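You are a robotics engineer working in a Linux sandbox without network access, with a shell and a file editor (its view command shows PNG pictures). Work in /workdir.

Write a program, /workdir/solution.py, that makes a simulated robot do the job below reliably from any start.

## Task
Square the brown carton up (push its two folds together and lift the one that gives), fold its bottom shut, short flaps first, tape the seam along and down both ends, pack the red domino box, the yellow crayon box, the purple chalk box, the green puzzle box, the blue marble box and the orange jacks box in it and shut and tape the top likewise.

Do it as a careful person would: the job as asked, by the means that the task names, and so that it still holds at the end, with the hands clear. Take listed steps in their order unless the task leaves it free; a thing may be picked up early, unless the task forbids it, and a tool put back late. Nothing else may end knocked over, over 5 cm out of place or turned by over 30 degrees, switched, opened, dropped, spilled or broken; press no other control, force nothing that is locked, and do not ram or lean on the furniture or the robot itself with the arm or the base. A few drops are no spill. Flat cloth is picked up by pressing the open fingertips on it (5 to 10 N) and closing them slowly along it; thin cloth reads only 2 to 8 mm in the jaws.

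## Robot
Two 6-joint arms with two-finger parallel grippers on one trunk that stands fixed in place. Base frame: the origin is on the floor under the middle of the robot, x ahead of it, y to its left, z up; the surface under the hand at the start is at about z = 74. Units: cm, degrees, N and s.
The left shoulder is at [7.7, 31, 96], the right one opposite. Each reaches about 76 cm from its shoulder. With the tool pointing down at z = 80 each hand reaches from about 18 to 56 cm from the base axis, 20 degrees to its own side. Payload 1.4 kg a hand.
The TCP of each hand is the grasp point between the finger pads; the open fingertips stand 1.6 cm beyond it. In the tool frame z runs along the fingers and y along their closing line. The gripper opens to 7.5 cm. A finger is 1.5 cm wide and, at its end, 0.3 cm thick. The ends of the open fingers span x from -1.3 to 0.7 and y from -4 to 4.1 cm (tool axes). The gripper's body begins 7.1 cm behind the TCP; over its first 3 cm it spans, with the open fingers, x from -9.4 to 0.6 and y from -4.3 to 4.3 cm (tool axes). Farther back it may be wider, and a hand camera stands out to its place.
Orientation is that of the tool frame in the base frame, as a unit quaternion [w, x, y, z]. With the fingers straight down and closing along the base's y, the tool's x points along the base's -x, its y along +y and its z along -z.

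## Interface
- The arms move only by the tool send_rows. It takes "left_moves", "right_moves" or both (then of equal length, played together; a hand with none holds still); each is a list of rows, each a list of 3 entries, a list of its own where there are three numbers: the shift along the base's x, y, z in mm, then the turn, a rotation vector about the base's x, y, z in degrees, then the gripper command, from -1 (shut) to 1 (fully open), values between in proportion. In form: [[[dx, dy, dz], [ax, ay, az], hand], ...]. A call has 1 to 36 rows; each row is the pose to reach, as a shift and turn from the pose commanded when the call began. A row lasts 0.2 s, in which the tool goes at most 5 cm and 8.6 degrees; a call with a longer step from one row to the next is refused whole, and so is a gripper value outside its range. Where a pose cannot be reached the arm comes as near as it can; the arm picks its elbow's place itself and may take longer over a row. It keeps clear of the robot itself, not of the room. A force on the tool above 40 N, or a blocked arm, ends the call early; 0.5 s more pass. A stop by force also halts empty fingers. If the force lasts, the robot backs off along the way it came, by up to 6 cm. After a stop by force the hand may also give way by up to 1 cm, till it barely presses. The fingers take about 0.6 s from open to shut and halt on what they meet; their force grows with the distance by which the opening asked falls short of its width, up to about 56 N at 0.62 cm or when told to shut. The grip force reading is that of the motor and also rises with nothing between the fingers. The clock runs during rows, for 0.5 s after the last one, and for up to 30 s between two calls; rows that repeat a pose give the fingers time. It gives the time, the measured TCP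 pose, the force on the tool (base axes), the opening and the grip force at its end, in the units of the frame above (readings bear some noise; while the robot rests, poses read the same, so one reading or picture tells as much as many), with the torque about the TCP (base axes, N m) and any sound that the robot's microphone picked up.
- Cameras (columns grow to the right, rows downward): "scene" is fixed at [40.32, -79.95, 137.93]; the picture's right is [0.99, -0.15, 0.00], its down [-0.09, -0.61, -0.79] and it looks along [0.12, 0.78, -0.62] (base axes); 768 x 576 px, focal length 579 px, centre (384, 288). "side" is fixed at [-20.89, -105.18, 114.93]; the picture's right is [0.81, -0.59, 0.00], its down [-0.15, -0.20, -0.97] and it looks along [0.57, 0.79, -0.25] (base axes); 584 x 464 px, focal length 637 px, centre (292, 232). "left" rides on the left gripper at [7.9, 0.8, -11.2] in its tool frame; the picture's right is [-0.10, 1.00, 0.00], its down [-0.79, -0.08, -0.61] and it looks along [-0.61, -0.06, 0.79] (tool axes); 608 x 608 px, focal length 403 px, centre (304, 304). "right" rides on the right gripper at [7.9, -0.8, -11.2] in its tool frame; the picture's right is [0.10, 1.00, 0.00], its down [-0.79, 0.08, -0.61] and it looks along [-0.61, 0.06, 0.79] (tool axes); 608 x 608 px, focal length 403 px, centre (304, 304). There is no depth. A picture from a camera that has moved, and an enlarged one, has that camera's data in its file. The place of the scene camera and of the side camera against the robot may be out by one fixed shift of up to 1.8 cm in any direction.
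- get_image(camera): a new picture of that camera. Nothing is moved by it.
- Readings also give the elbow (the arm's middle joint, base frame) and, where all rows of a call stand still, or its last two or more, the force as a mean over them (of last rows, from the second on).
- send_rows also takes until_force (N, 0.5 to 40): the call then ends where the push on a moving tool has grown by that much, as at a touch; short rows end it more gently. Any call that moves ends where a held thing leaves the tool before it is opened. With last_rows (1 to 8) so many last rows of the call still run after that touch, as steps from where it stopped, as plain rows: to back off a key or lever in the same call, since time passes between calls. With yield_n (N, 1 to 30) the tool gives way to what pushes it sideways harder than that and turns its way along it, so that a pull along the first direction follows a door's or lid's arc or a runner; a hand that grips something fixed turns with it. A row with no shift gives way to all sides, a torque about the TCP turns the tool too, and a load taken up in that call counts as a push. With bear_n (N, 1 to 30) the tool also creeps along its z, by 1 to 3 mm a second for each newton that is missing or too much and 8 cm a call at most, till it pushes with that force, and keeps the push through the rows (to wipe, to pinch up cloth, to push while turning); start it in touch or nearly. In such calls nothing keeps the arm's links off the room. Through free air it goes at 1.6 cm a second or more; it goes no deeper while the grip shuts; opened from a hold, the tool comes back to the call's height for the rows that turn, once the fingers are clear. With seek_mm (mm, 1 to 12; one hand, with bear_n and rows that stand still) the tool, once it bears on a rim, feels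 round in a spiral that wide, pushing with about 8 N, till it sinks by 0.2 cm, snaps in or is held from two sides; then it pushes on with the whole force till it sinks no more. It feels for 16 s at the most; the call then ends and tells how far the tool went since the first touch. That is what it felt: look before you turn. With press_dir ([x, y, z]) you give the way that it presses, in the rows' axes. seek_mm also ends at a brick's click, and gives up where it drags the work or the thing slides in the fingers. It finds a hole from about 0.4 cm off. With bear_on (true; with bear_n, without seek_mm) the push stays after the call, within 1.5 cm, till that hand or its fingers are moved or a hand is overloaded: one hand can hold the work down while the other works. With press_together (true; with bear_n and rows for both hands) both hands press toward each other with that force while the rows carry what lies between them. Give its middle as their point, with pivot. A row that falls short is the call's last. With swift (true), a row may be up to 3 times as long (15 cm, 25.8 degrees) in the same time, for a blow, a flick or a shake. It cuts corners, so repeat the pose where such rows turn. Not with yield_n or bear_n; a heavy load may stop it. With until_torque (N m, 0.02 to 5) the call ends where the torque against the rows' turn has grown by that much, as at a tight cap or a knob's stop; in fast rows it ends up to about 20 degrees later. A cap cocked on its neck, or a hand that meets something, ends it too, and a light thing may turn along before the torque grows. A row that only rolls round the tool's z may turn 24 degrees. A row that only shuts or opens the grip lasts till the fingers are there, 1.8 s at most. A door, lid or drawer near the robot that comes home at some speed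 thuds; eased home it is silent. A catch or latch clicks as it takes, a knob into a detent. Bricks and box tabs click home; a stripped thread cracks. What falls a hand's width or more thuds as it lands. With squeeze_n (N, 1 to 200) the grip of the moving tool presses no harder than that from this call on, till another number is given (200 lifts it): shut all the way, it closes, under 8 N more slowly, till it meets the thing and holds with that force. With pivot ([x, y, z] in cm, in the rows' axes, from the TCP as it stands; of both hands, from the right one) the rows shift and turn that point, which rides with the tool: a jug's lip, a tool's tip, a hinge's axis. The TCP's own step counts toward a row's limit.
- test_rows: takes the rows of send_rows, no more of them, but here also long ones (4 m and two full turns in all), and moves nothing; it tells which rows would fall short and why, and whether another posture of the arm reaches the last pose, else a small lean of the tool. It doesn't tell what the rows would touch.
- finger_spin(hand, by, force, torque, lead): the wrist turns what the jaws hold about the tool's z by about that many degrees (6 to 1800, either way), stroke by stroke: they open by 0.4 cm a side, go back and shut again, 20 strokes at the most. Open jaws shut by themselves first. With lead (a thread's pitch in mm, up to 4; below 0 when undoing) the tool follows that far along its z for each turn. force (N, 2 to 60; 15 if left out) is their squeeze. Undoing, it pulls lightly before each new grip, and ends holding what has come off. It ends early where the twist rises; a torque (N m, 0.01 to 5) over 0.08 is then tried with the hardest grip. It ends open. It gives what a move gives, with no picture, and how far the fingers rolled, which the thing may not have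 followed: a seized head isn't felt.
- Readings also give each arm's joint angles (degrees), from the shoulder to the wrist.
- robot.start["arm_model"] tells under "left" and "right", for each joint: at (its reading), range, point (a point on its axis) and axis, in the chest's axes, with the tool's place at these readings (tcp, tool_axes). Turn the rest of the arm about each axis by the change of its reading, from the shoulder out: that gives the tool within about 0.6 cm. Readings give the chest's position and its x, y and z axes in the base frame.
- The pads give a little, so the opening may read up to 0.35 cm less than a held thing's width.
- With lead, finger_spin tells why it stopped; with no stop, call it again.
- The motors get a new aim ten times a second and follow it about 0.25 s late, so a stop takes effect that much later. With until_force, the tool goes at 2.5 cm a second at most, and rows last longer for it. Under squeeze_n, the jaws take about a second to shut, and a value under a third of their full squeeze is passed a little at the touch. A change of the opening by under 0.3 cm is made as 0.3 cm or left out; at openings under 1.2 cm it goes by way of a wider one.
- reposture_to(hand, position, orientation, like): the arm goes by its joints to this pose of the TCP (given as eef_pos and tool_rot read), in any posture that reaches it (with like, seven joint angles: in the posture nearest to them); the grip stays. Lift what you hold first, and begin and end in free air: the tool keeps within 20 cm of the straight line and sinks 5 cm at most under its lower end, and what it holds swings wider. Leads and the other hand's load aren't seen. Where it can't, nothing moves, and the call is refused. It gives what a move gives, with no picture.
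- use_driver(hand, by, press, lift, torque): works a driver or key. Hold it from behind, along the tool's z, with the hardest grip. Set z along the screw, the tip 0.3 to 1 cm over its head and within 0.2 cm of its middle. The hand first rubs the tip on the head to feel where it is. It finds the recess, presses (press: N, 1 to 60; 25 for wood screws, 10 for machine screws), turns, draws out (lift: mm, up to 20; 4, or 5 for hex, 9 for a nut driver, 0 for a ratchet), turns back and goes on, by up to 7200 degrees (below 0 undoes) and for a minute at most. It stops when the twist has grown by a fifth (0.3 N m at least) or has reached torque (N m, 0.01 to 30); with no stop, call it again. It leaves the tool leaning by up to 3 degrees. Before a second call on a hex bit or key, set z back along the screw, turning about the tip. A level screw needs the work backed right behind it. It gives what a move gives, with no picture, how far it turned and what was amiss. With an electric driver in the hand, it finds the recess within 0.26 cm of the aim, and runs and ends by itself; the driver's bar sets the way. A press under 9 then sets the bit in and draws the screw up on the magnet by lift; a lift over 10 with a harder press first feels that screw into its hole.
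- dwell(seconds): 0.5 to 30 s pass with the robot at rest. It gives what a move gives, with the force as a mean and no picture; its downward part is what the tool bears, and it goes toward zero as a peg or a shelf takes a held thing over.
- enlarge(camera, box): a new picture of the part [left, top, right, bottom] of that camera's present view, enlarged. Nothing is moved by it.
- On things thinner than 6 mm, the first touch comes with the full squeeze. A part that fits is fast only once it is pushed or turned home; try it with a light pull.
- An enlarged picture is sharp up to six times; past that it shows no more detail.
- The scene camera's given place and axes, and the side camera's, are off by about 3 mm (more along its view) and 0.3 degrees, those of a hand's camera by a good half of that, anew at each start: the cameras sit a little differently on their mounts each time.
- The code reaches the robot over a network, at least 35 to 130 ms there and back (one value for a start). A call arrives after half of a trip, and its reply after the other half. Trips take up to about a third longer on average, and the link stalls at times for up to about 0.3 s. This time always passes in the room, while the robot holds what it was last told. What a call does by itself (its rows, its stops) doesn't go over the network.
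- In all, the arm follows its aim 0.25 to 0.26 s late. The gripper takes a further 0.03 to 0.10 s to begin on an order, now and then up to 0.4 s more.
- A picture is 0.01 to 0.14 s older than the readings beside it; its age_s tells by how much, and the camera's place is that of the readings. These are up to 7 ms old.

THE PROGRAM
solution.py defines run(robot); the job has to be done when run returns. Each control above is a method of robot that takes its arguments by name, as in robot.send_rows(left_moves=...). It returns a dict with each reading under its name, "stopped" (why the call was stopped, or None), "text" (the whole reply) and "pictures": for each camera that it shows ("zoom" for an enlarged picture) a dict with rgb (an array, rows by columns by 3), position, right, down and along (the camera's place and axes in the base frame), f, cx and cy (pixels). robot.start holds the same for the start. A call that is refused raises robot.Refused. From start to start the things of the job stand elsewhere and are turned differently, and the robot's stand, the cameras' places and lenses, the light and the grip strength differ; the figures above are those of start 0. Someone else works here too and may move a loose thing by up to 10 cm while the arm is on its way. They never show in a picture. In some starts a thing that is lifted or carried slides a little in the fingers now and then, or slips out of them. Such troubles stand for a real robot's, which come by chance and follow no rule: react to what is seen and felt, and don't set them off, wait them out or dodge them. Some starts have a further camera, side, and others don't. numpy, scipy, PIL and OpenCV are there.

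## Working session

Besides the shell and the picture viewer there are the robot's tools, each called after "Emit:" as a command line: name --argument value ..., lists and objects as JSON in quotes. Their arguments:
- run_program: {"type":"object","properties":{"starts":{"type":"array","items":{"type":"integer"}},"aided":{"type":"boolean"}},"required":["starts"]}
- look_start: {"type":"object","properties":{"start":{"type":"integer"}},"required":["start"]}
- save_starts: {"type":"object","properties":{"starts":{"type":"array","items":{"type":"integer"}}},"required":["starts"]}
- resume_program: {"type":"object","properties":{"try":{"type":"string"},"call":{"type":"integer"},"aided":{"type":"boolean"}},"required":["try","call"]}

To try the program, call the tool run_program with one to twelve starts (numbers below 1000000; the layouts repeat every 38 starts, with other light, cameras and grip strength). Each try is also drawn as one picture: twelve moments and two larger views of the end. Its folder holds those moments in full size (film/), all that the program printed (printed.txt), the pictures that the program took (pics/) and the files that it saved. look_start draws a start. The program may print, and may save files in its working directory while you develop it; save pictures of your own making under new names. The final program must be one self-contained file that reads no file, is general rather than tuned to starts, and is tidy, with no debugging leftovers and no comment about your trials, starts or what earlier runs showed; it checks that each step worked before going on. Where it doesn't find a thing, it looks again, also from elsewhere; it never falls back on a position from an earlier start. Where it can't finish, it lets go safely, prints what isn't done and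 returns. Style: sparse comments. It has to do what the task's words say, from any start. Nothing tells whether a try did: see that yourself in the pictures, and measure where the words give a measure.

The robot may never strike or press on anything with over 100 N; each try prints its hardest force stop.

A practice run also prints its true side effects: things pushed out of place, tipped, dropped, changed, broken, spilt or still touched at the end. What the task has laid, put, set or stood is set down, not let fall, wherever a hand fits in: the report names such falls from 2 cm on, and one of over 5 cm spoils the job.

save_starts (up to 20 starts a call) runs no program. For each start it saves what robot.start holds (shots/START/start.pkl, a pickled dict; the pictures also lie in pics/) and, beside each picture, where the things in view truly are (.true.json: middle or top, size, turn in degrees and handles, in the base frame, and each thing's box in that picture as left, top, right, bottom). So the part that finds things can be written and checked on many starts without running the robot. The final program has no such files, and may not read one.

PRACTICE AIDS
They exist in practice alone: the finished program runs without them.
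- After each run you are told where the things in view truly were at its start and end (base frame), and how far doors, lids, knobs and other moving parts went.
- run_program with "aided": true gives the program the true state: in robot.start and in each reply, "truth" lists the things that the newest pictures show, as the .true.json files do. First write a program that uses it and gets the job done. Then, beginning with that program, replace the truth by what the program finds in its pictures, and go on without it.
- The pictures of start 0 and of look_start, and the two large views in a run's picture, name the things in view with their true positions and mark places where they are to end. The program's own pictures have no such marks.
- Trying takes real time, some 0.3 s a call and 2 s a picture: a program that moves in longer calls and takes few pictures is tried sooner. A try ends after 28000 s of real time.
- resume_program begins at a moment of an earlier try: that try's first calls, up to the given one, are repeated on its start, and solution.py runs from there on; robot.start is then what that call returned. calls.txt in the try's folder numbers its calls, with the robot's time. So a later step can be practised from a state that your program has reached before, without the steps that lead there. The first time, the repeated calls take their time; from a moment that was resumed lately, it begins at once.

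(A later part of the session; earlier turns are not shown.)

```bash
cd /workdir; cat src2/i_job.py
```

```text
# ---------------------------------------------------------------- the job

LYING, UPRIGHT = carton(-180, 90, SHUT, OPEN), carton(90, 90, SHUT, OPEN)
LYING_PLACE = vec(48.6, -18.5)
# the angles at which the near, the short and the far upper flaps may be left standing
FLAP_STATES = [(0, 0, 0), (0, 30, 0), (0, 65, 0), (0, 75, 12), (0, 80, 28), (0, 85, 42), (0, 88, 53), (25, 88, 53), (42, 88, 42),
               (53, 88, 53), (90, 90, 90)]
# where in the carton each toy's inner lower edge is set down
SLOTS = {"red": (-5, 1.5, 0.7), "yellow": (-5, -2.1, 1.4), "purple": (5, -2.1, 1.4), "green": (5, 1.5, 0.7),
         "blue": (0, -1.7, 3.4), "orange": (0, 1.5, 4.3)}


class Job(Gunner):
    """The steps of the job."""

    inside, effort, flap_states = dict.fromkeys(TOYS, 0.0), 7, FLAP_STATES[:1]

    def make_room(self):
        """Chooses the place to work at, and clears it and the carton's way there."""
        edge = max(next((x for x in range(10, 50) if self.table.inset([(x, y, TABLE)]) > 0), 32) for y in (-8, -20))
        self.spot = vec(np.clip(edge + 11, 43, 49), -13)
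        self.landing, self.berth = self.spot + (0, 0.8 * (self.spot[0] - 43)), vec(max(self.spot[0], 47), -24)
        start, end = self.where("carton"), placed(*self.berth, -90)
        self.zones = [block((-20 - 1.5 * t, 20 + 2.5 * t), (-13.5, 13.5), (-1, 9), None, blend(start, end, t))
                      for t in np.linspace(0, 1, 5)]
        self.zones.append(block((-17, 20), (-14.5, 16), (-1, 9), None, placed(*self.spot, -90)))
        if self.in_the_way(*self.things["gun"]):
            self.stage_gun()
        for name in sorted(TOYS, key=lambda n: self.where(n)[0, 3]):
            if self.in_the_way(*self.things[name]):
                self.move_toy(name, lambda: self.waiting_places(name))
        self.zones = self.zones[-2:]

    def waiting_places(self, name):
        places = self.free_places(name, np.arange(24, 66, 3), np.arange(-4, 42, 3), (-60, -20, 20, 90), self.zones)
        base = self.bot.arm["left"].base
        places.sort(key=lambda p: max(45, np.linalg.norm(p[1][:3, 3] - base)) / 8 - min(p[0], 4.5) + abs(p[1][1, 0]))
        return [T for room, T in places[:60] if room > 1]

    def see_sleeve(self, guess, angles, reach):
        """Finds the carton on its long wall, and the angle of its end walls; the guess is for the lower wall's middle."""
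        def attempt(views, angle, T, reach):
            return locate(views, carton(0, angle), T @ pose((WIDE * cosd(angle), 0, 0)), reach, 2 * reach)

        self.bot.stand_back(apply(guess, carton(0).corners[::3]))
        views = [self.bot.view("scene", guess[:3, 3] + 6 * Z, 30)]
        seen = max((attempt(views, a, guess, reach) for a in angles), key=lambda s: s.merit)
        for step in (6, 3, 1):
            wall = seen.shape.wall
            T = seen.T @ pose((-WIDE * cosd(wall), 0, 0))
            others = [attempt(views, a, T, 0.5) for a in (wall - step, wall + step) if a > 1]
            seen = max([seen] + others, key=lambda s: s.merit)
        self.things["carton"] = seen.shape, seen.T
        if not seen.sure:
            self.see_carton([carton(0, a) for a in (2, 25, 50, 70, 90, 110)], reach=4, free=HANDS)
        return self.things["carton"][0].wall

    def square(self):
        """Holds the left fold, and lifts the right one up and over, far enough for the creases to take."""
        beyond = 140
        for least in (89, 89, 87, 85, 85):
            shape, T = self.things["carton"]
            wall = self.see_sleeve(T @ pose((-WIDE * cosd(shape.wall), 0, 0)), (2, 25, 50, 70, 90), 3)
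            if least <= wall <= 98:
                return
            if wall < 8:
                self.things["carton"] = FLAT, self.where("carton")
                self.lay_out(self.berth)
            elif wall > 78:
                beyond += 0.6 * (91 - wall)
            self.raise_fold(beyond)
        raise Failure("the carton does not stay square")

    def raise_fold(self, beyond):
        bot, (shape, T) = self.bot, self.things["carton"]
        C = T @ pose((-WIDE * cosd(shape.wall), 0, 0))
        u, v = C[:3, 0], C[:3, 1]
        flat, stay, low, slack, floor = shape.wall < 8, 0.0, 0.0, 0.0, 0.0

        def finger(x, z, lean):
            return reaching(apply(C, (x, 0, z)), aim(leaning(u, lean), -v))

        def holding(out=0.0, up=0.0):
            return finger(stay - 11 - out, low + up, 42)

        def fold_at(angle, lean=28):
            deep = np.interp(angle, (2, 30), (0, 1))
            T = finger(LONG + 2 * WIDE * cosd(angle) + 0.5 * deep + slack, floor + 2 * WIDE * sind(angle), lean)
            return shifted(T, T[:3, 2] * (0.3 + 1.2 * deep))

        def squeeze(force):
            return {"left": force * u - 3 * Z, "right": -force * u}

        beside = finger(28.5, 1.2, 28) if flat else shifted(fold_at(shape.wall), 2 * u)
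        bot.jaws(left=0, right=0, rows=2)
        self.approach(left=holding(1.5, 6), right=shifted(beside, 4.5 * Z))
        bot.move(left=holding(1.5, 1.2), right=beside, step=1.5)
        bot.settle(*HANDS)
        if flat:
            bot.move(left=holding(1.5), right=finger(28.5, 0, 28), push=each(-3 * Z), rows=3)
            floor, low = bot.miss("right")[2], bot.miss("left")[2]
            bot.move(right=finger(28.5, floor + 0.3, 28), push={"right": 0 * Z}, rows=2)
            bot.settle("right", within=0.15)
            bot.move(left=holding(), right=finger(26, floor + 0.3, 28), push=squeeze(4), rows=4)
            bot.press(**squeeze(9))
            stay, slack = bot.miss("left") @ u, bot.miss("right") @ u
            expect(abs(slack - stay) < 3, "the fingers have missed the carton's folds")
            bot.move(left=holding(), right=finger(26 + slack, floor + 2.8, 28), step=0.7)
            bot.press(**squeeze(18), rows=6)
            bot.press_together(28, rows=self.effort)
        else:
            bot.move(left=holding(1.5), push={"left": -3 * Z}, rows=3)
            bot.move(left=holding(), right=fold_at(shape.wall), rows=4)
        for angle, force in ((20, 17), (30, 14), (45, 8), (60, 4), (75, 2), (88, 2)):
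            if angle > shape.wall:
                bot.move(right=fold_at(angle), push=squeeze(force if flat else min(force, 9)), step=1.0)
                if flat and angle == 45 and (bot.miss("right") - bot.miss("left")) @ u > 0.8:
                    self.effort = 11
                    bot.move(right=fold_at(4), step=1.0)
                    raise Failure("the folds do not give")
                expect(np.linalg.norm(bot.miss("right")) < 4, "the fold does not rise")
        bot.move(right=fold_at(97, 45), push={"right": -2 * u - 2 * Z}, step=1)
        bot.press(right=-1.5 * u - 9 * Z)
        bot.move(left=[holding(2, 1), holding(7, 5), holding(16, 10)], push={"left": 0 * Z})
        for angle, lean, force in ((110, 40, 8), (122, 30, 6), (beyond, 20, 6)):
            bot.move(right=fold_at(min(angle, beyond), lean), push={"right": -u - force * Z}, step=1.0)
        bot.robot.dwell(seconds=6)
        bot.move(right=[fold_at(a, 25) for a in (125, 110, 95) if a < beyond], push={"right": -2 * Z}, step=1.5)
        bot.move(right=[shifted(fold_at(80, 25), 2 * u + Z), shifted(fold_at(80, 25), 5 * (u + Z))], push={"right": 0 * Z})
        self.things["carton"] = carton(0), shifted(C, -3 * u)

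    def tumble(self):
        """Clamps the end walls near their near edges and lifts, so that the carton rolls over onto its far wall."""
        bot, (before, T) = self.bot, self.things["carton"]
        out, low = 4.5, 1.1
        start = T @ pose((0, -out, before.middle - low))
        end = placed(*LYING_PLACE, -90) @ pose((0, -low, LYING.middle + out))
        top = TABLE + np.hypot(LYING.middle + out, before.middle - low) + 0.5
        frames = [blend(start, end, t) for t in (0.1, 0.3, 0.55, 0.8, 1, 1, 1)]
        frames = [shifted(F, rise * (top - F[2, 3]) * Z) for F, rise in zip(frames, (0.35, 0.7, 0.95, 1, 0.7, 0.3, -0.05))]

        def hands(F, off, up=0.0):
            v, poses = F[:3, 1], {}
            for hand in HANDS:
                u = bot.arm[hand].side * F[:3, 0]
                R = aim(leaning(u, 45), -v * cosd(15) + (Z + u) * sind(15) * sind(45))
                poses[hand] = reaching(F[:3, 3] - u * (LONG + 0.3 + off) + up * Z, R, vec(0.7, 0, 1.6))
            return poses

        def squeeze(F):
            return {"left": 7.5 * F[:3, 0], "right": -7.5 * F[:3, 0]}

        def spread(F):
            return (bot.miss("right") - bot.miss("left")) @ F[:3, 0] / 2

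        bot.jaws(left=0, right=0, rows=2)
        self.approach(**hands(start, 4, 2))
        bot.move(**hands(start, 1.2))
        bot.settle(*HANDS)
        bot.move(**hands(start, 0), push=squeeze(start), rows=6)
        off, stray = spread(start), each(0 * Z)
        expect(abs(off) < 1.5, "the fingers have missed the carton's end walls")
        for F in frames:
            bot.move(**{h: shifted(U, -stray[h]) for h, U in hands(F, off).items()}, push=squeeze(F), step=0.7)
            if spread(F) < -1.25:
                break
            stray = {h: np.clip(0.5 * (stray[h] + bot.miss(h) * (1, 0, 1)), -1.5, 1.5) for h in HANDS}
        bot.move(**hands(F, 1.5), push=each(0 * Z), rows=6)
        bot.move(**hands(F, 4.5, 2))
        self.see_carton([LYING, before], placed(*LYING_PLACE, -90), 4, 12, HANDS)
        expect(self.things["carton"][0] is LYING, "the carton has not turned over")

    def set_on_end(self, after):
        """Pinches the upper long flap of the lying carton, and rolls the carton onto its far end."""
        if self.things["carton"][0].roll:
            self.slide(LYING_PLACE, within=(1.4, 5))
        place = self.landing
        bot, arm, (before, T) = self.bot, self.bot.arm["left"], self.things["carton"]
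        far, near = before.corners[:, 1].max(), before.corners[:, 1].min()
        pivots = T @ pose(far * Y), placed(*place, -90) @ pose(-(WIDE + BOARD) * Y)
        frames = [shifted(blend(*pivots, t * t), min(1.5, 9 * t, 9 - 9 * t) * Z) @ pose(R=rot(X, -90 * t)) @ pose(-far * Y)
                  for t in np.linspace(0, 1, 10)]

        def pinch(x, lean, deep):
            R = aim(Y * cosd(lean) + X * sind(lean), Y * sind(lean) - X * cosd(lean))
            return reaching((x, near + deep, 2 * WIDE + 1.5 * BOARD), R, vec(-0.3, 0, 1.2))

        def before_edge(G):
            raised = G @ pose(R=rot(X, 14 * np.sign(G[2, 1])))
            return shifted(raised, (near - 2.4 - G[1, 3]) * Y - X)

        def merit(G):
            room, q = before.clearance(apply(G, outline(3.0))).min(), arm.ik(T @ before_edge(G))[0]
            margins = [arm.margin(T @ G) + 8, arm.margin(frames[-1] @ shifted(G, -4.5 * Y)), 4 * arm.from_trunk(q),
                       4 * arm.from_trunk(arm.ik(T @ G)[0])]
            return min(*margins, 6, 30 * room - 9) + G[1, 3] - near - abs(G[0, 3]) / 2

        G = max((pinch(*p) for p in product((1, 0, -2, -4), (45, 52, 60, 68), (2.6, 3.2, 4))), key=merit)
        clear = before_edge(G)
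        bot.jaws(left=4.5, rows=2)
        self.approach(left=T @ clear)
        bot.settle("left")
        bot.move(left=T @ G, step=1.2)
        bot.settle("left", tries=1)
        bot.jaws(left=0, squeeze=30, rows=6)
        held = 0.1 < bot.width("left") < 1.2
        if held:
            bot.move(left=[F @ G for F in frames[1:]] + [shifted(frames[-1] @ G, -0.2 * Z)], step=1.2, turn=4)
        bot.jaws(left=3.5)
        bot.move(left=frames[-1] @ shifted(G, clear[:3, 3] - G[:3, 3]) if held else T @ clear, step=1.5)
        self.see_carton([after, before], placed(*place, -90), 3, 8, HANDS)
        expect(self.things["carton"][0] is after, "the carton has not come to stand")

    def stand(self):
        shape = self.things["carton"][0]
        if shape.roll == 0:
            if abs(shape.wall - 90) > 8:
                self.square()
            self.set_on_end(carton(-90))

    def upper(self, near, short, far):
        """The standing carton's shape, with these angles of the flaps that are up."""
        if self.things["carton"][0].roll < 0:
            shape = carton(-90, 90, (near, short, far, short), OPEN)
        else:
            shape = carton(90, 90, SHUT, (far, short, near, short))
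        shape.flaps = near, short, far
        return shape

    def hinges(self):
        shape, T = self.things["carton"]
        return shifted(T, (shape.middle + HINGE - 0.1) * Z)

    def spread_long_flaps(self, most):
        """Bends both long flaps outward, so that the short ones can pass between them."""
        bot, B = self.bot, self.hinges()
        u, v = B[:3, 0], B[:3, 1]

        def inside(hand, angle, up=0.0):
            s = bot.arm[hand].side
            p = apply(B, (-1.5 * s, -s * (WIDE - 0.8 + 6 * sind(angle)), 5.7 * cosd(angle) + up))
            return reaching(p, aim(leaning(s * u, 40), -s * u))

        bot.jaws(left=0, right=0, rows=2)
        self.approach(**both(inside, -20, 5))
        bot.settle(*HANDS, tries=2)
        bot.move(**both(inside, -20), step=1.5)
        force = 2.0
        for angle in np.linspace(0, most, 4):
            bot.move(**both(inside, angle), push={"left": -force * v, "right": force * v}, step=0.8, rows=3)
            force = np.clip(force + 0.8 + 0.75 * (bot.miss("left") - bot.miss("right")) @ v, 1, 9)
        bot.move(**both(inside, -10), push=each(0 * Z), step=1)
        bot.move(**both(inside, -10, 5))
        self.see_carton(free=HANDS)

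    def fold_short_flaps(self, most):
        for spread in (0, 16, 26):
            if spread:
                self.spread_long_flaps(spread)
            if self.push_short_flaps(most):
                return self.see_carton([self.upper(0, 65, 0)], reach=3)
            self.see_carton([self.upper(0, short, 0) for short in (0, 25)], reach=4, turn=10, free=HANDS)
        raise Failure("the short flaps do not fold")

    def push_short_flaps(self, most):
        """Pushes them in against each other; tells whether they went."""
        bot, B = self.bot, self.hinges()
        u = B[:3, 0]

        def inward(hand, angle):
            return bot.arm[hand].side * u * cosd(angle) - Z * sind(angle)

        def on_flap(hand, angle, off=0.5, radius=5.8):
            s = bot.arm[hand].side
            p = apply(B, (-s * LONG, 0, -BOARD)) + radius * inward(hand, angle - 90) - off * inward(hand, angle)
            return reaching(p, aim(leaning(s * u, np.interp(angle, (0, 45, 90, 135), (56, 40, 32, 22))), -s * u))

        bot.jaws(left=5, right=5, rows=2)
        self.approach(**both(on_flap, 0, 4))
        bot.settle(*HANDS)
        bot.move(**both(on_flap, 0))
        force = 2.0
        for angle in [*range(12, most, 16), most]:
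            bot.move(**both(on_flap, angle), push={h: force * inward(h, angle) for h in HANDS}, step=1)
            lags = [-bot.miss(h) @ inward(h, angle) for h in HANDS]
            if np.mean(lags) > 1.6 or max(lags) > 2.8:
                break
            force = np.clip(force + 1.5 * np.mean(lags) + 0.3, 1, 8)
< truncated lines 291-322 >
...           down = {h: np.clip(down[h] + 3 * bot.miss(h)[2], 0, 9) for h in HANDS}
            for hand, angles in ((first, (22, 29, 36)), (second, (43, 51))):
                bot.jaws(**{hand: 0}, squeeze=25, rows=5)
                expect(0.1 < bot.width(hand) < 1.7, "the fingers have missed the far flap")
                for angle in angles:
                    bot.move(**both(pinch, angle, 0.6), push={h: -down[h] * Z for h in HANDS}, turn=3)
                    down = {h: np.clip(down[h] + 2.5 * bot.miss(h)[2], 2, 9) for h in HANDS}
                    if bot.miss(first)[2] > 1.9:
                        bot.move(**both(pinch, 15, 0.6), push=each(0 * Z), turn=3)
                        bot.jaws(left=6, right=6)
                        bot.move(**both(pinch, 15, 5, beyond=1), step=1.2)
                        return False
            return True

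        if ajar < 20:
            bot.jaws(left=6, right=6)
            order = HANDS if self.things["carton"][0].roll > 0 else HANDS[::-1]
            expect(any(map(turn_in, order)), "the far flap jams on the short ones")
            bot.move(left=bot.goal("left"), opening={"left": 2}, push={"left": 0 * Z, "right": -5 * Z}, rows=3)
            bot.move(left=[pinch("left", 51, 4, x=7.5, lean=45), end_grip(51)], step=1.2, turn=5)
        else:
            bot.jaws(left=3.5)
            self.approach(left=end_grip(ajar, 6), right=shifted(pin(73, 4), 5 * Z))
            bot.settle("left")
            bot.move(left=end_grip(ajar), step=1.2)
        bot.settle("left", tries=1)
        bot.jaws(left=0, squeeze=25, rows=5)
        expect(0.1 < bot.width("left") < 1.2, "the fingers have missed the far flap's end")
        bot.press(left=-6 * Z, right=0 * Z)
        if ajar < 20:
            bot.jaws(right=2)
            bot.move(right=pinch("right", 51, 0.8, back=10), step=1.5)
        bot.move(left=end_grip(74), push={"left": -7 * Z}, turn=2.5)
        bot.jaws(right=0)
        self.see_carton([self.upper(0, 90, 74)], reach=3.5, turn=10)
        B = self.hinges()
        u, v = B[:3, 0], B[:3, 1]
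        bot.move(right=[shifted(bot.goal("right"), 3 * Z), pin(73, 4)])
        bot.settle("right")
        bot.move(right=pin(73, 0.3), step=1)
        bot.press(right=-13 * Z - 1.0 * v + 1.5 * u, left=0 * Z)
        bot.move(left=shifted(end_grip(74), 1.1 * Z), opening={"left": 3}, rows=5)
        bot.move(left=shifted(end_grip(74, 5), 1.1 * Z), step=1.2)
        bot.move(right=pin(90, 0.3), push={"right": -17 * Z}, step=0.5)
        bot.move(left=shifted(end_grip(74, 5), 9 * Z))
        self.see_carton([self.upper(0, 90, 90)], reach=2.5)
        expect(self.pressing("right", 2.7, 2.5), "the far flap is not down")

    def pressing(self, hand, across, within):
        """Whether the fingertip lies on the shut flaps, this far beyond the seam."""
        _, y, z = apply(inv(self.hinges()), self.bot.tip(hand))
        return abs(y - across) < within and abs(z - 0.6) < 1.3

    def fold_near_flap(self):
        """The left hand pushes it over, and ends pressing on both long flaps."""
        bot, B = self.bot, self.hinges()
        u, v, arm = B[:3, 0], B[:3, 1], bot.arm["left"]
        pinned, drift, more, limp = bot.miss("right") @ v, 0.0, 0.0, self.things["carton"][0].limp

        def on_flap(angle, off=0.0):
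            R = rot(u, np.interp(angle, (0, 90), (20, 0))) @ aim(leaning(u, 40), -u)
            arm.tip = vec(0.5, -1.8 * np.sign(R[:, 1] @ v), 1.6)
            return reaching(apply(B, (-3, drift - WIDE, 0)) + rot(u, -angle) @ (5.9 * Z - (0.4 + off) * v), R, arm.tip)

        bot.jaws(left=3.6)
        bot.travel("left", shifted(on_flap(0, 1.5), 5 * Z))
        bot.settle("left")
        bot.move(left=on_flap(0, 1.5), step=1.5)
        for angle, force in ((0, 1), (10, 3.5), (20, 5.5), (32, 6.5), (45, 7.5), (60, 8.5), (75, 9.5), (90, 11)):
            way = rot(u, -angle) @ v
            push = (force + more) * way
            counter = -(push @ v) if limp else 0.5
            bot.move(left=on_flap(angle), push={"left": push, "right": counter * v - 19 * Z}, step=1, rows=3)
            drift = np.clip(bot.miss("right") @ v - pinned, -0.7, 2.5)
            more = np.clip(more - 1.5 * (bot.tip("left") - apply(on_flap(angle), arm.tip)) @ way, -1, 5)
        arm.tip = FINGERTIP
        bot.press(left=-24 * Z, right=-3 * Z)
        bot.move(right=shifted(bot.goal("right"), 5 * Z + 3 * u), push={"right": 0 * Z}, step=1)
        self.see_carton([self.upper(90, 90, 90)], reach=2, free=["right"])
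        expect(self.pressing("left", 0, 2), "the long flaps are not down")

    def hold_down(self):
        """The left hand presses on the seam near its left end."""
        bot, B = self.bot, self.hinges()
        T = reaching(apply(B, (-8.3, 0, 0.4)), aim(leaning(B[:3, 0], 40), -B[:3, 0]), vec(0.5, 0, 1.6))
        if bot.idle(["left"]):
            bot.jaws(left=3.6, rows=2)
            self.approach(left=shifted(T, 5 * Z))
        elif gap(bot.goal("left"), T)[0] > 2.5:
            bot.move(left=shifted(bot.goal("left"), 2 * Z), push={"left": 0 * Z}, step=0.6)
        else:
            return
        bot.move(left=shifted(T, 2.2 * Z))
        bot.move(left=T, push={"left": -18 * Z}, step=0.6)

    def tape_reaches(self, length):
        """Whether tape is to be seen down the right end wall, and this far along the seam."""
        for bearing in (-15, 20):
            B = self.hinges()
            close = self.glance("right", apply(B, (6, 0, -2)), 30, rot(Z, bearing) @ B[:3, 0], 45)
            views = self.see_carton([self.upper(90, 90, 90)], reach=2, views=[close] if close else [])
            down, along = self.tape_seen(self.hinges(), views)
            if down > 4 and along > length:
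                return True
        return False

    def tape_half(self, length):
        """Tapes the right end, so that the tape then reaches this far along the seam."""
        for force in (5, 6, 7):
            if not self.held:
                self.pick_gun()
            if self.bot.idle(["left"]):
                self.hold_down()
            self.strip(self.hinges(), force, self.hold_down)
            self.rest_gun()
            if length > 15:
                self.let_up()
            if self.tape_reaches(length):
                return self.let_up()
        raise Failure("the tape does not stick")

    def let_up(self):
        if not self.bot.idle(["left"]):
            self.bot.move(left=shifted(self.bot.goal("left"), 4 * Z), push={"left": 0 * Z}, step=1)
            self.see_carton(free=HANDS)

    def fold_and_tape(self):
        """Folds the upper flaps down from where they stand, and lays the first strip."""
        near, short, far = self.things["carton"][0].flaps
        self.stage_gun()
        if self.things["carton"][0].limp:
            self.slide(self.landing, within=(3.5, 8))
        else:
            self.slide(self.spot, within=(2, 6) if far < 20 else (4, 8))
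        if near < 40:
            if short < 45:
                self.flap_states = FLAP_STATES[:3]
                self.fold_short_flaps(120)
            self.flap_states = FLAP_STATES[2:8]
            self.fold_far_flap(far)
            self.flap_states = FLAP_STATES[5:10]
            self.fold_near_flap()
        self.flap_states = FLAP_STATES[6:]
        self.tape_half(12)

    def tape_on(self):
        self.stage_gun()
        self.slide(self.spot, within=(3, 7))
        self.tape_half(20.5)

    def turn_over(self):
        if self.things["carton"][0].roll == -90:
            self.slide(self.spot, within=(4, 8))
            self.tumble()
        if self.things["carton"][0] is LYING:
            self.flap_states = FLAP_STATES[:1]
            self.set_on_end(UPRIGHT)

    def way_in(self, name):
        """The toy's poses from over the carton down to its place, where it stands on its inner edge."""
        x, side = SLOTS[name][0], np.sign(SLOTS[name][1])
        last = pose(SLOTS[name], rot(X, 21 * side)) @ pose(side * TOYS[name][1] / 2 * Y)
        poses = [pose((0.4 * x, 0, 19.5)), pose((0.85 * x, 0, 9)),
                 pose(last[:3, 3] * (0.93, 0.55, 1) + 4 * Z, rot(X, 13 * side)), last]
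        return [self.where("carton") @ P @ pose(R=rot(Z, 180 * (x < 0))) for P in poses]

    def stow(self, name):
        """Lowers the toy that the right hand holds into the carton, and takes the hand out."""
        bot, arm = self.bot, self.bot.arm["right"]
        self.approach(right=self.way_in(name)[0] @ arm.grip)
        way = [T @ arm.grip for T in self.way_in(name)]
        bot.creep("right", [blend(a, b, t) for a, b, ts in zip(way, way[1:], ((0.25, 0.6, 1), (1,), (0.4, 0.75))) for t in ts])
        bot.move(right=way[3], step=0.5, turn=2)
        expect(abs(bot.width("right") - TOYS[name][1]) < 0.6, f"the {name} box has left the hand")
        arm.weight = 0.0
        bot.press(right=-2 * Z, rows=3)
        bot.press(right=0 * Z, rows=1)
        bot.jaws(right=TOYS[name][1] + 0.9)
        del self.held["right"]
        arm.carry()
        bot.move(right=[shifted(way[3], -2.2 * way[3][:3, 2] + 0.5 * Z), way[2]], step=0.9)
        bot.move(right=way[1::-1], opening={"right": 1}, step=1.8)

    def look_inside(self):
        """The toys whose colour the carton shows more of than at the last look."""
        T, before = self.where("carton"), self.inside
        view = self.glance("right", T[:3, 3] + 4 * Z, 29, T[:3, 0], 75)
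        self.see_carton(reach=2, views=[view] if view else [])
        if view:
            within = (np.abs(apply(inv(self.where("carton")), CELLS)[..., :2]) < (LONG, WIDE)).all(-1)
            self.inside = {name: 0.25 * from_above(view, name, 4)[1][within].sum() for name in TOYS}
        return [name for name in TOYS if self.inside[name] > before[name] + 3]

    def find_fallen(self, name):
        shape, T = self.things["carton"]
        if name in TOYS and shape is UPRIGHT and gap(T, self.where(name))[0] < 16 and name in self.look_inside():
            del self.things[name]
        else:
            self.find(name)

    def pack(self, name):
        size = TOYS[name]
        grip, opening = toy_grip(size, 0, 24 if SLOTS[name][0] else 3, 0, 1.7), size[1] + 2

        def handy(T):
            return max((self.ease("right", slid(T, (0, 0, turn)) @ grip, opening, [name]), turn) for turn in (0, 180))

        def places():
            T = self.where("carton")
            found = self.free_places(name, np.arange(27, 54, 3), np.arange(-11, 11, 3), (0, 30, 60, 90, -40),
                                     [block((-14, 14), (-11, 11), (-1, 9), None, T)])
            found.sort(key=lambda p: gap(p[1], placed(38, -3, 30))[0] + abs(yaw_of(p[1]) - 30) / 15 - min(p[0], 6))
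            return (T for room, T in found[:80] if room > 2 and handy(T)[0] > 0.8)

        def plan():
            shape, T = self.things[name]
            ease, turn = handy(T)
            if ease < 0.2:
                raise Moved(f"the {name} box has moved")
            self.things[name] = shape, slid(T, (0, 0, turn))
            return grip, opening, np.eye(4)

        if name not in self.things:
            return
        self.slide(vec(np.clip(self.spot[0] - 4, 40, 43), -26), within=(2.5, 6))
        for _ in range(3):
            if self.things[name][0].size != size:
                self.draw_near(name)
        expect(self.things[name][0].size == size, f"the {name} box does not lie flat")
        if handy(self.where(name))[0] < 0.6:
            self.move_toy(name, places)
        self.take("right", name, plan, TOY_SQUEEZE, size[1], TOY_WEIGHT)
        self.stow(name)
        self.look_inside()

    def recover(self):
        """Lets go, and sees how the carton has been left."""
        self.let_go()
        if self.table is None:
            return
        shape = self.things["carton"][0]
        if shape.roll == 0:
            shapes = [carton(0, wall) for wall in (2, 25, 50, 70, 90, 110)] + [carton(-90)]
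        elif shape is LYING:
            shapes = [LYING, UPRIGHT]
        else:
            shapes = [self.upper(*f) for f in self.flap_states] + [LYING] * (shape.roll < 0 and shape.flaps[0] == 90)
        views = self.see_carton(shapes, reach=6, turn=30, free=HANDS)
        shape, T = self.things["carton"]
        if shape.roll % 180 and len(self.flap_states) > 1:
            views += filter(None, (self.glance(h, T[:3, 3] + shape.middle * Z, 40) for h in HANDS
                                   if all(view.camera != h for view in views)))
            self.see_flaps(views)

    def see_flaps(self, views):
        """Finds the angles at which the upper flaps have been left standing."""
        def best(states, T):
            return max((Sighting(views, self.upper(*state), T) for state in states), key=lambda s: s.evidence)

        seen = best(self.flap_states, self.where("carton"))
        for i in (1, 2, 0) if seen.shape.flaps[0] < 90 else ():
            old = seen.shape.flaps
            seen = best([(*old[:i], a, *old[i + 1:]) for a in range(old[i] - 15, old[i] + 16, 3) if 0 <= a <= 90], seen.T)
        self.things["carton"] = seen.shape, seen.T

    def persist(self, step, *args):
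        """Does a step; after a mishap, puts things in order and does it again."""
        mishaps = 0.0
        while True:
            try:
                if mishaps:
                    self.recover()
                return step(*args)
            except Exception as trouble:
                mishaps += 0.5 if isinstance(trouble, Moved) else 1
                if mishaps >= 5:
                    raise

    def steps(self):
        def seal(end):
            return [(f"folding the {end} shut", self.fold_and_tape),
                    (f"turning the carton for the {end}'s second strip", lambda: self.slide(self.spot, half_turn=True)),
                    (f"taping the {end}'s second end", self.tape_on)]

        return [("finding the carton", self.calibrate), ("finding the other things", self.survey),
                ("making room", self.make_room), ("squaring the carton", self.square), ("standing it on end", self.stand),
                *seal("bottom"), ("turning it upright", self.turn_over),
                *[(f"packing the {name} box", lambda name=name: self.pack(name)) for name in TOYS],
                *seal("top"), ("putting the tape gun back", self.return_gun)]

    def leave(self):
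        """Lets go of everything, and takes the hands clear."""
        for step in (self.let_go, self.return_gun, lambda: self.bot.stand_back(BENCH)):
            try:
                step()
            except Exception as trouble:
                print("While clearing up:", trouble)


def run(robot):
    job = Job(robot)
    steps = job.steps()
    for i, (what, step) in enumerate(steps):
        try:
            job.persist(step)
        except Exception as trouble:
            print(f"Stopped: {trouble}. Not done: {', '.join(what for what, _ in steps[i:])}.")
            break
    else:
        print("The carton is packed and taped.")
    job.leave()
```

```bash
cd /workdir; cat src2/g_hand.py
```

```text
# ---------------------------------------------------------------- handling

POSTURES = np.array([aim(leaning(rot(Z, way) @ X, lean), rot(Z, spin) @ X) for lean in (0, 15, 30, 45, 60)
                     for way in range(0, 360 if lean else 1, 30) for spin in range(5, 365, 30)])
TOY_SQUEEZE, TOY_WEIGHT, GUN_WEIGHT = 18, 1.2, 4.5


def both(function, *args, **options):
    return {h: function(h, *args, **options) for h in HANDS}


def each(value):
    return {h: value for h in HANDS}


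def backed(T, by=1.0):
    """The pose from which a grip is approached."""
    return shifted(T, by * (4.5 * Z - 3.5 * T[:3, 2]))


def toy_grip(size, flip, lean, along, depth):
    """The tool's pose in a toy's frame; the fingers lean away from the camera's side, and reach depth below its top."""
    R = rot(Z, flip) @ aim(leaning(X, lean), -X)
    corner = vec(0.7 if lean > 0 else -1.3, 0, 1.6)
    p = reaching((along, 0, 0), R, vec(-0.3, 0, 1.2))[:3, 3] * (1, 1, 0)
    return pose(p + Z * (max(size[2] - depth, 0.4) - (R @ corner)[2]), R)


class Handler(Lookout):
    """Takes things, puts them down and slides the carton."""

    def clearance(self, pts, but=()):
        """How far the points keep from the things."""
        near = [(s, T) for name, (s, T) in self.things.items()
                if name not in but and np.linalg.norm(pts - T[:3, 3], axis=1).min() < (12 if name in TOYS else 40)]
        return min([s.clearance(apply(inv(T), pts)).min() for s, T in near], default=9.0)

    def in_the_way(self, shape, T):
        """Whether a thing at this pose lies where the carton needs room."""
        return any(zone.outside(apply(T, shape.rows[:, 0])).min() < 0 for zone in self.zones)

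    def ease(self, hand, T, opening, but=()):
        """How well the hand can come to this grip: at least 0 if it can, and 1 with room to spare."""
        arm, stations = self.bot.arm[hand], [T, backed(T, 0.4), backed(T)]
        reach = arm.margin(T, stations[2]) - 2
        if reach < 0:
            return reach - 9
        pts = np.vstack([apply(U, outline(opening)) for U in stations[:2]])
        body = pts[np.tile(outline(opening)[:, 2] < -3, 2)]
        ease = min(1.0, reach / 8, self.clearance(pts, but) - 0.25, body[:, 2].min() - TABLE - 1.5)
        return ease if pts[:, 0].min() > TRUNK_FRONT + 5 else min(ease, arm.from_trunk(arm.ik(T)[0]) - 0.7)

    def take(self, hand, name, plan, squeeze, width, weight):
        """Grips a thing and lifts it a little. plan() gives the grip in its frame, the opening, and the grip's skew."""
        bot, arm = self.bot, self.bot.arm[hand]
        for _ in range(5):
            grip, opening, skew = plan()
            shape, T = self.things[name]
            bot.jaws(**{hand: opening}, rows=2)
            bot.make_way(hand, T @ skew @ grip)
            bot.travel(hand, backed(T @ skew @ grip))
            bot.settle(hand, tries=1)
            seen = locate([bot.view(hand)], shape, T, 1.5, 10)
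            if not seen.sure:
                self.find(name)
                continue
            self.things[name] = shape, seen.T
            if gap(seen.T, T)[0] > 1.2 or gap(seen.T, T)[1] > 8:
                continue
            goal = seen.T @ skew @ grip
            bot.move(**{hand: backed(goal, 0.5)})
            bot.settle(hand, within=0.15)
            bot.move(**{hand: goal}, step=1.0)
            bot.settle(hand, within=0.3, tries=2 * int(bot.miss(hand)[2] < 1.5))
            if np.linalg.norm(bot.miss(hand)) < 0.9:
                bot.jaws(**{hand: 0}, squeeze=squeeze, rows=7)
                if abs(bot.width(hand) - width + 0.1) < 0.5:
                    slid_by = inv(skew) @ inv(seen.T) @ bot.read(hand)
                    arm.carry(shape, shifted(grip, (slid_by[:3, 3] - grip[:3, 3]) * (1, 0, 1)), weight)
                    self.held[hand] = name, *self.things.pop(name), opening
                    bot.move(**{hand: shifted(goal, 3.5 * Z)}, step=1.2)
                    return
                bot.jaws(**{hand: opening})
            bot.move(**{hand: backed(goal)})
            self.find(name)
        raise Failure(f"the {name} cannot be gripped")

    def release(self, hand, T, opening):
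        """Lowers what the hand holds till it rests at T, and opens."""
        bot, arm = self.bot, self.bot.arm[hand]
        goal = T @ arm.grip
        bot.move(**{hand: shifted(goal, 1.5 * Z)}, step=1.5)
        bot.settle(hand, tries=2)
        bot.move(**{hand: goal}, step=0.5)
        arm.weight = 0.0
        bot.press(**{hand: -1.0 * Z}, rows=3)
        bot.press(**{hand: 0 * Z}, rows=1)
        bot.jaws(**{hand: opening}, rows=4)
        name, shape, _, _ = self.held.pop(hand)
        self.things[name] = shape, T
        arm.carry()

    def as_planned(self, name, grip, opening, skew=np.eye(4)):
        """A plan for taking a thing that holds as long as the thing stays as it is now."""
        shape, T = self.things[name]

        def plan():
            if self.things[name][0] is not shape or (np.array(gap(self.where(name), T)) > (2.5, 10)).any():
                raise Moved(f"the {name} has moved")
            return grip, opening, skew

        return plan

    def put(self, hand, T, opening, away=None):
        bot, arm = self.bot, self.bot.arm[hand]
        goal = T @ arm.grip
        bot.make_way(hand, goal)
        bot.travel(hand, shifted(goal, 4.5 * Z), step=2.5)
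        self.release(hand, T, opening)
        bot.move(**{hand: backed(goal) if away is None else shifted(goal, away)}, step=1.5)

    def find(self, name):
        if name == "gun":
            self.search(name, [GUN, *FALLEN_GUNS], HANDS[::-1])
            return
        (a, b, c), before = TOYS[name], self.where(name)
        shapes = [toy(name, size) for size in ((a, b, c), (a, c, b), (b, c, a))]
        self.search(name, shapes, HANDS if before[1, 3] > 0 else HANDS[::-1])
        shape, T = self.things[name]
        self.things[name] = shape, slid(T, (0, 0, 180 * (T[:3, 0] @ before[:3, 0] < 0)))

    def find_fallen(self, name):
        self.find(name)

    def let_go(self):
        """Eases off, sets down what the hands hold, and looks for what has slipped out of them."""
        bot, fallen = self.bot, []
        for hand, arm in bot.arm.items():
            if hand in self.held:
                bot.jaws(**{hand: 0})
                if bot.width(hand) < 1.0:
                    name, shape, _, _ = self.held.pop(hand)
                    T = bot.read(hand) @ inv(arm.grip)
                    self.things[name] = shape, placed(T[0, 3], T[1, 3], yaw_of(T))
                    fallen.append(name)
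            if hand not in self.held:
                arm.carry()
                bot.jaws(**{hand: max(bot.width(hand), 3.0 * (bot.width(hand) > 0.1))})
            arm.goal, arm.trim = bot.read(hand), np.zeros(6)
            with suppress(Failure):
                bot.press(**{hand: 0 * Z})
        for hand in HANDS:
            bot.back_off(hand)
        for name in fallen:
            self.find_fallen(name)
        for hand, (_, _, T, opening) in list(self.held.items()):
            self.put(hand, T, opening)

    def toy_grips(self, hand, name):
        """Ways to grip the toy, the best first: their merit, the grip, the opening and the skew."""
        (shape, T), found = self.things[name], []
        size, arm = shape.size, self.bot.arm[hand]
        for twist, tilt in ((0, 0), (12, 0), (-12, 0), (0, 9), (0, -9), (12, 9), (-12, 9), (12, -9), (-12, -9)):
            skew = pose(Z * 3 * sind(abs(tilt)), rot(Z, twist) @ rot(X, tilt))
            for flip, lean, along, depth in product((0, 180), (-15, 0, 15, 30, 42, 52), (0, -1, 1), (2.6, 1.6)):
                grip = toy_grip(size, flip, lean, along * (size[0] / 2 - 2.2), depth)
                if arm.margin(T @ skew @ grip) < 2:
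                    continue
                for spare in (2.2, 1.3)[:1 + (twist == 0)]:
                    opening = min(7.5, size[1] + spare + abs(twist) / 20)
                    ease = self.ease(hand, T @ skew @ grip, opening, [name])
                    cost = abs(twist) / 30 + abs(tilt) / 20 + abs(lean) / 150 + 0.2 * abs(along) - 0.15 * (depth + spare)
                    if ease > -0.4:
                        found.append((min(ease, 0.7) * (1 if ease > 0 else 5) - cost, grip, opening, skew))
            if len(found) > 30 and max(f[0] for f in found) > 1:
                break
        return sorted(found, key=lambda f: -f[0])

    def poking(self, hand, points, but):
        """The hand's poses, all turned alike, with a shut fingertip on each of the points; or None."""
        arm = self.bot.arm[hand]
        away = unit((np.mean(points, 0) - arm.base) * (1, 1, 0))
        for least, lean, spin in product((5, 0.5), (20, 32, 42, 50, 56, 62), (0, 80, -80)):
            R = aim(leaning(away, lean), rot(Z, spin) @ -away)
            poses = [reaching(p, R, vec(0.7 * cosd(spin), 0, 1.6)) for p in points]
            body = np.vstack([apply(T, outline(0.0)[outline(0.0)[:, 2] < -3]) for T in poses])
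            if arm.margin(*poses, shifted(poses[0], 2.5 * Z)) > least:
                trunk = min(arm.from_trunk(arm.ik(T)[0]) for T in poses)
                if body[:, 2].min() > TABLE + 2 and self.clearance(body, but) > 0.8 and trunk > 1:
                    return poses
        return None

    def drag(self, paths, force):
        """Presses the fingertips down on something, and draws it along by their friction."""
        bot = self.bot
        bot.move(**{h: shifted(path[0], 1.3 * Z) for h, path in paths.items()})
        bot.settle(*paths, tries=1)
        bot.move(**{h: path[0] for h, path in paths.items()}, push={h: -force * Z for h in paths}, rows=4)
        bot.move(**{h: path[1:] + path[-1:] for h, path in paths.items()}, step=0.9)
        lags = {h: -bot.miss(h) * (1, 1, 0) for h in paths}
        bot.move(**{h: shifted(path[-1], lags[h]) for h, path in paths.items()}, rows=3)
        bot.move(**{h: path[-1] for h, path in paths.items()}, rows=2)
        bot.move(**{h: shifted(path[-1], 4.5 * Z) for h, path in paths.items()}, push={h: 0 * Z for h in paths}, rows=5)

    def draw_near(self, name):
        """Drags a thing closer that lies beyond a grip, or a toy over onto its face if it stands on a narrow side."""
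        bot, (shape, T) = self.bot, self.things[name]
        hand = min(HANDS, key=lambda h: np.linalg.norm(bot.arm[h].base - T[:3, 3]))
        home = unit((bot.arm[hand].base - T[:3, 3]) * (1, 1, 0))
        ways = [far * rot(Z, a) @ home for far in (9, 6) for a in (0, 25, -25, 50, -50)]
        if name in TOYS and shape.size != TOYS[name]:
            ways = [side * (shape.size[2] + 1) * T[:3, 1] for side in (1, -1)]
        way = max(ways, key=lambda d: min(2.0, *(self.clearance(self.corners(name) + t * d, [name]) for t in (0.5, 1))))
        top = T[:3, 3] + shape.corners[:, 2].max() * Z + (0.5 if name in TOYS else -2.2) * home
        path = self.poking(hand, [top, top + way], [name])
        expect(path, f"the {name} is out of reach")
        bot.jaws(**{hand: 0}, rows=2)
        bot.make_way(hand, path[0])
        bot.travel(hand, shifted(path[0], 4 * Z + 3 * home))
        self.drag({hand: path}, 4 if name in TOYS else 9)
        self.things[name] = shape, shifted(T, way)
        self.find(name)

    def free_places(self, name, xs, ys, yaws, zones=(), shape=None):
        """Poses on the table for a thing, each with its distance from the others and from the zones."""
        rim, places = (shape or self.things[name][0]).rows[::2, 0], []
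        for x, y, yaw in product(xs, ys, yaws):
            T = placed(x, y, yaw)
            pts = apply(T, rim)
            if self.table.inset(pts) > 1.0 and all(zone.outside(pts).min() > 0.7 for zone in zones):
                places.append((self.clearance(pts, [name]), T))
        return places

    def move_toy(self, name, places):
        """Brings a toy to the first of these places that a hand can serve."""
        for _ in range(4):
            options = sorted(((g[0] + 0.2 * (h == "left"), h, *g[1:]) for h in HANDS for g in self.toy_grips(h, name)),
                             key=lambda o: -o[0])[:40]
            choice = next(((o, T) for least in (0.7, 0) for first in (options[:8], options[8:]) for T in places()
                           for o in first if self.ease(o[1], T @ o[2], o[3], [name]) >= least), None)
            if choice is None:
                self.draw_near(name)
                continue
            (_, hand, grip, opening, skew), target = choice
            plan = self.as_planned(name, grip, opening, skew)
            self.take(hand, name, plan, TOY_SQUEEZE, self.things[name][0].size[1], TOY_WEIGHT)
            return self.put(hand, target, opening)
        raise Failure(f"the {name} box cannot be moved")

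    def approach(self, **poses):
        """Brings the hands near the carton, and makes sure that it is still where it was."""
        self.bot.make_way(*next(iter(poses.items())))
        for hand, T in poses.items():
            self.bot.travel(hand, T)
        shape, T = self.things["carton"]
        views = [self.bot.view("scene", T[:3, 3] + shape.middle * Z, 28)] + [self.bot.view(h) for h in poses]
        near, far = locate(views, shape, T, 1, 4), locate(views, shape, T, 10, 12)
        if far.fair and far.merit > near.merit - 0.05:
            if gap(T, far.T)[0] > 1.6 or gap(T, far.T)[1] > 5:
                self.things["carton"] = shape, far.T
                raise Moved("the carton has moved")

    def lay_out(self, place):
        """Drags the flat carton to a place, with its length across the robot."""
        for _ in range(8):
            T = self.where("carton")
            turn = wrap(-90 - yaw_of(T))
            if np.linalg.norm(T[:2, 3] - place) < 2 and abs(turn) < 5:
                return
            frames = [blend(T, placed(*place, yaw_of(T) + np.clip(turn, -65, 65)), t) for t in np.linspace(0, 1, 7)]
            for bearing, ahead in ((125, 0), (100, 0), (145, 0), (100, 5), (90, 8)):
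                way, off = frames[3][:3, :3].T @ rot(Z, bearing) @ X, ahead * T[0, :3] + 0.9 * Z
                paths = {h: self.poking(h, [apply(F, r * way + off) for F in frames], ["carton"])
                         for h, r in (("left", 10), ("right", -8.5))}
                if all(paths.values()):
                    break
            expect(all(paths.values()), "the hands cannot reach the carton")
            self.bot.jaws(left=0, right=0, rows=2)
            self.approach(**{h: shifted(path[0], 4.5 * Z) for h, path in paths.items()})
            self.drag(paths, 3.5)
            self.things["carton"] = FLAT, frames[-1]
            self.see_carton(reach=3, turn=12, free=HANDS)
        raise Failure("the carton does not slide")

    def fingering(self, hand, frames, normal, half, height):
        """The hand's poses, one for each frame of the carton, with a fingertip on the middle of this face."""
        arm, top = self.bot.arm[hand], self.things["carton"][0].corners[:, 2].max()
        pts = outline(0.0) - FINGERTIP
        far = np.linalg.norm(pts, axis=1)
        middle = blend(frames[0], frames[-1], 0.5)
        choices = []
        for follow in (1.0, 0.5, 0.0)[:1 + 2 * (gap(frames[0], frames[-1])[1] > 10)]:
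            poses, scores = [], []
            for T in frames:
                R = rot(Z, (1 - follow) * wrap(yaw_of(middle) - yaw_of(T))) @ POSTURES
                p = pts @ R.transpose(0, 2, 1)
                z = p[..., 2] + height
                out = -np.where((far < 2.5) & (z < top), p @ normal, 9).min(1)
                room = np.minimum(np.maximum(p @ normal + out[:, None], z - top), z)
                scores.append((room / np.minimum(far, 9).clip(1))[:, far > 2.5].min(1))
                poses.append((R, np.outer(half + out, normal) + height * Z))
            for i, score in enumerate(np.min(scores, 0)):
                if score > 0.08:
                    choices.append((min(score, 0.4), [T @ reaching(p[i], R[i]) for T, (R, p) in zip(frames, poses)]))
        best = (-np.inf, None)
        for score, path in sorted(choices, key=lambda c: -c[0]):
            if 50 * score + 15 < best[0]:
                break
            above = shifted(path[0], 5 * Z + 2.5 * frames[0][:3, :3] @ normal)
            after = shifted(path[-1], 2.5 * frames[-1][:3, :3] @ normal)
            merit = 50 * score + min(15, arm.margin(path[0], path[-1])) - 3 * abs(path[0][2, 2] + 0.8)
            if merit > best[0] and arm.margin(above, *path) > 2:
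                qs = [arm.ik(T)[0] for T in (above, *path, after)]
                room = min(self.clearance(apply(T, outline(0.0)), ["carton"]) for T in path)
                if np.abs(np.diff(qs, axis=0)).max() < 60 and min(map(arm.from_trunk, qs)) > 1:
                    best = max(best, (merit + 10 * min(0, room - 1), path), key=lambda b: b[0])
        return best[1]

    def clamp(self, normal, goal):
        """One stroke: presses the fingertips on two opposite faces and takes the carton to the goal."""
        bot, (shape, T) = self.bot, self.things["carton"]
        half = (vec(LONG, WIDE, 0) + BOARD) @ np.abs(normal)
        count = 1 + int(np.ceil(max(gap(T, goal)[1] / 23, gap(T, goal)[0] / 12, 1)))
        frames = [blend(T, goal, t) for t in np.linspace(0, 1, count)]
        normals = {"left": normal, "right": -normal}
        paths = {h: self.fingering(h, frames, n, half, shape.middle - 0.7) for h, n in normals.items()}
        if not all(paths.values()):
            return False

        def outward(hand, i):
            return frames[i][:3, :3] @ normals[hand]

        def hands(i, out, up=0.0):
            return {h: shifted(paths[h][i], out * outward(h, i) + up * Z) for h in HANDS}

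        def squeeze(i):
            push = {h: -force * outward(h, i) for h in HANDS}
            share = min(bot.arm[h].strength(paths[h][i], 1.3 * push[h]) for h in HANDS)
            return {h: share * push[h] for h in HANDS}

        force = 5 if shape.limp else (3.5 + 0.3 * half) * (1.3 if shape.roll == 90 else 1)
        bot.jaws(left=0, right=0, rows=2)
        self.approach(**hands(0, 2.5, 5))
        bot.move(**hands(0, 1.5), step=1.5)
        bot.settle(*HANDS)
        bot.move(**hands(0, 0), push=squeeze(0), rows=6)
        out, i = np.mean([bot.miss(h) @ outward(h, 0) for h in HANDS]), 0
        stations = [(k, 1.0) for k in range(1, count - 1)] + [(count - 1, t) for t in (0.5, 0.8, 1.0)]
        for i, t in stations if abs(out) < 1.3 else []:
            lag = {h: -bot.miss(h) * (1, 1, 0) * (i == count - 1 and t > 0.5) for h in HANDS}
            goals = {h: blend(hands(i - 1, out, 0.8)[h], U, t) for h, U in hands(i, out, 0.8).items()}
            self.things["carton"] = shape, blend(frames[i - 1], frames[i], t)
            bot.move(**{h: shifted(U, lag[h]) for h, U in goals.items()}, step=1.0, turn=4,
                     push={h: (1 - t) * squeeze(i - 1)[h] + t * squeeze(i)[h] for h in HANDS})
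        bot.move(**hands(i, out + 0.5), push=each(0 * Z), rows=5)
        bot.move(**{h: [hands(i, 2.5)[h], hands(i, 2.5, 5)[h]] for h in HANDS}, step=1.5)
        self.see_carton(reach=3, turn=12, free=HANDS)
        return True

    def slide(self, place, half_turn=False, within=(1.5, 4.0)):
        """Slides the carton to a place, with its length across the robot."""
        shape, T = self.things["carton"]
        turn = (120 - yaw_of(T)) % 360 - 30 if half_turn else wrap(-90 - yaw_of(T), 180)
        for count in range(10):
            T = self.where("carton")
            slack = 1 + 0.4 * np.clip(count - 3 * half_turn, 0, 3)
            if np.linalg.norm(T[:2, 3] - place) < slack * within[0] and abs(turn) < slack * within[1]:
                self.things["carton"] = shape, T if T[1, 0] < 0 else slid(T, (0, 0, 180))
                return
            strokes = []
            for normal, most in product((X, -X, Y, -Y)[:4 if shape.roll % 180 else 2], (46, 32, 18)):
                bearing = wrap(yaw_of(T) + atand(normal[1], normal[0]) - 90)
                step = np.clip(bearing + turn, -most, most) - bearing
                if abs(bearing) < 62 and (abs(turn - step) < max(abs(turn) - 8, 0.1) or abs(turn) < within[1]):
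                    strokes.append((abs(turn - step) + abs(bearing) / 10, normal, step))
            strokes.sort(key=lambda s: s[0])
            goals = [(n, placed(*(T[:2, 3] + t * (place - T[:2, 3])), yaw_of(T) + step))
                     for t in (1, 0.5) for _, n, step in strokes]
            expect(any(self.clamp(*g) for g in goals), "the hands cannot reach round the carton")
            turn -= wrap(yaw_of(self.where("carton")) - yaw_of(T))
        raise Failure("the carton does not slide")
```

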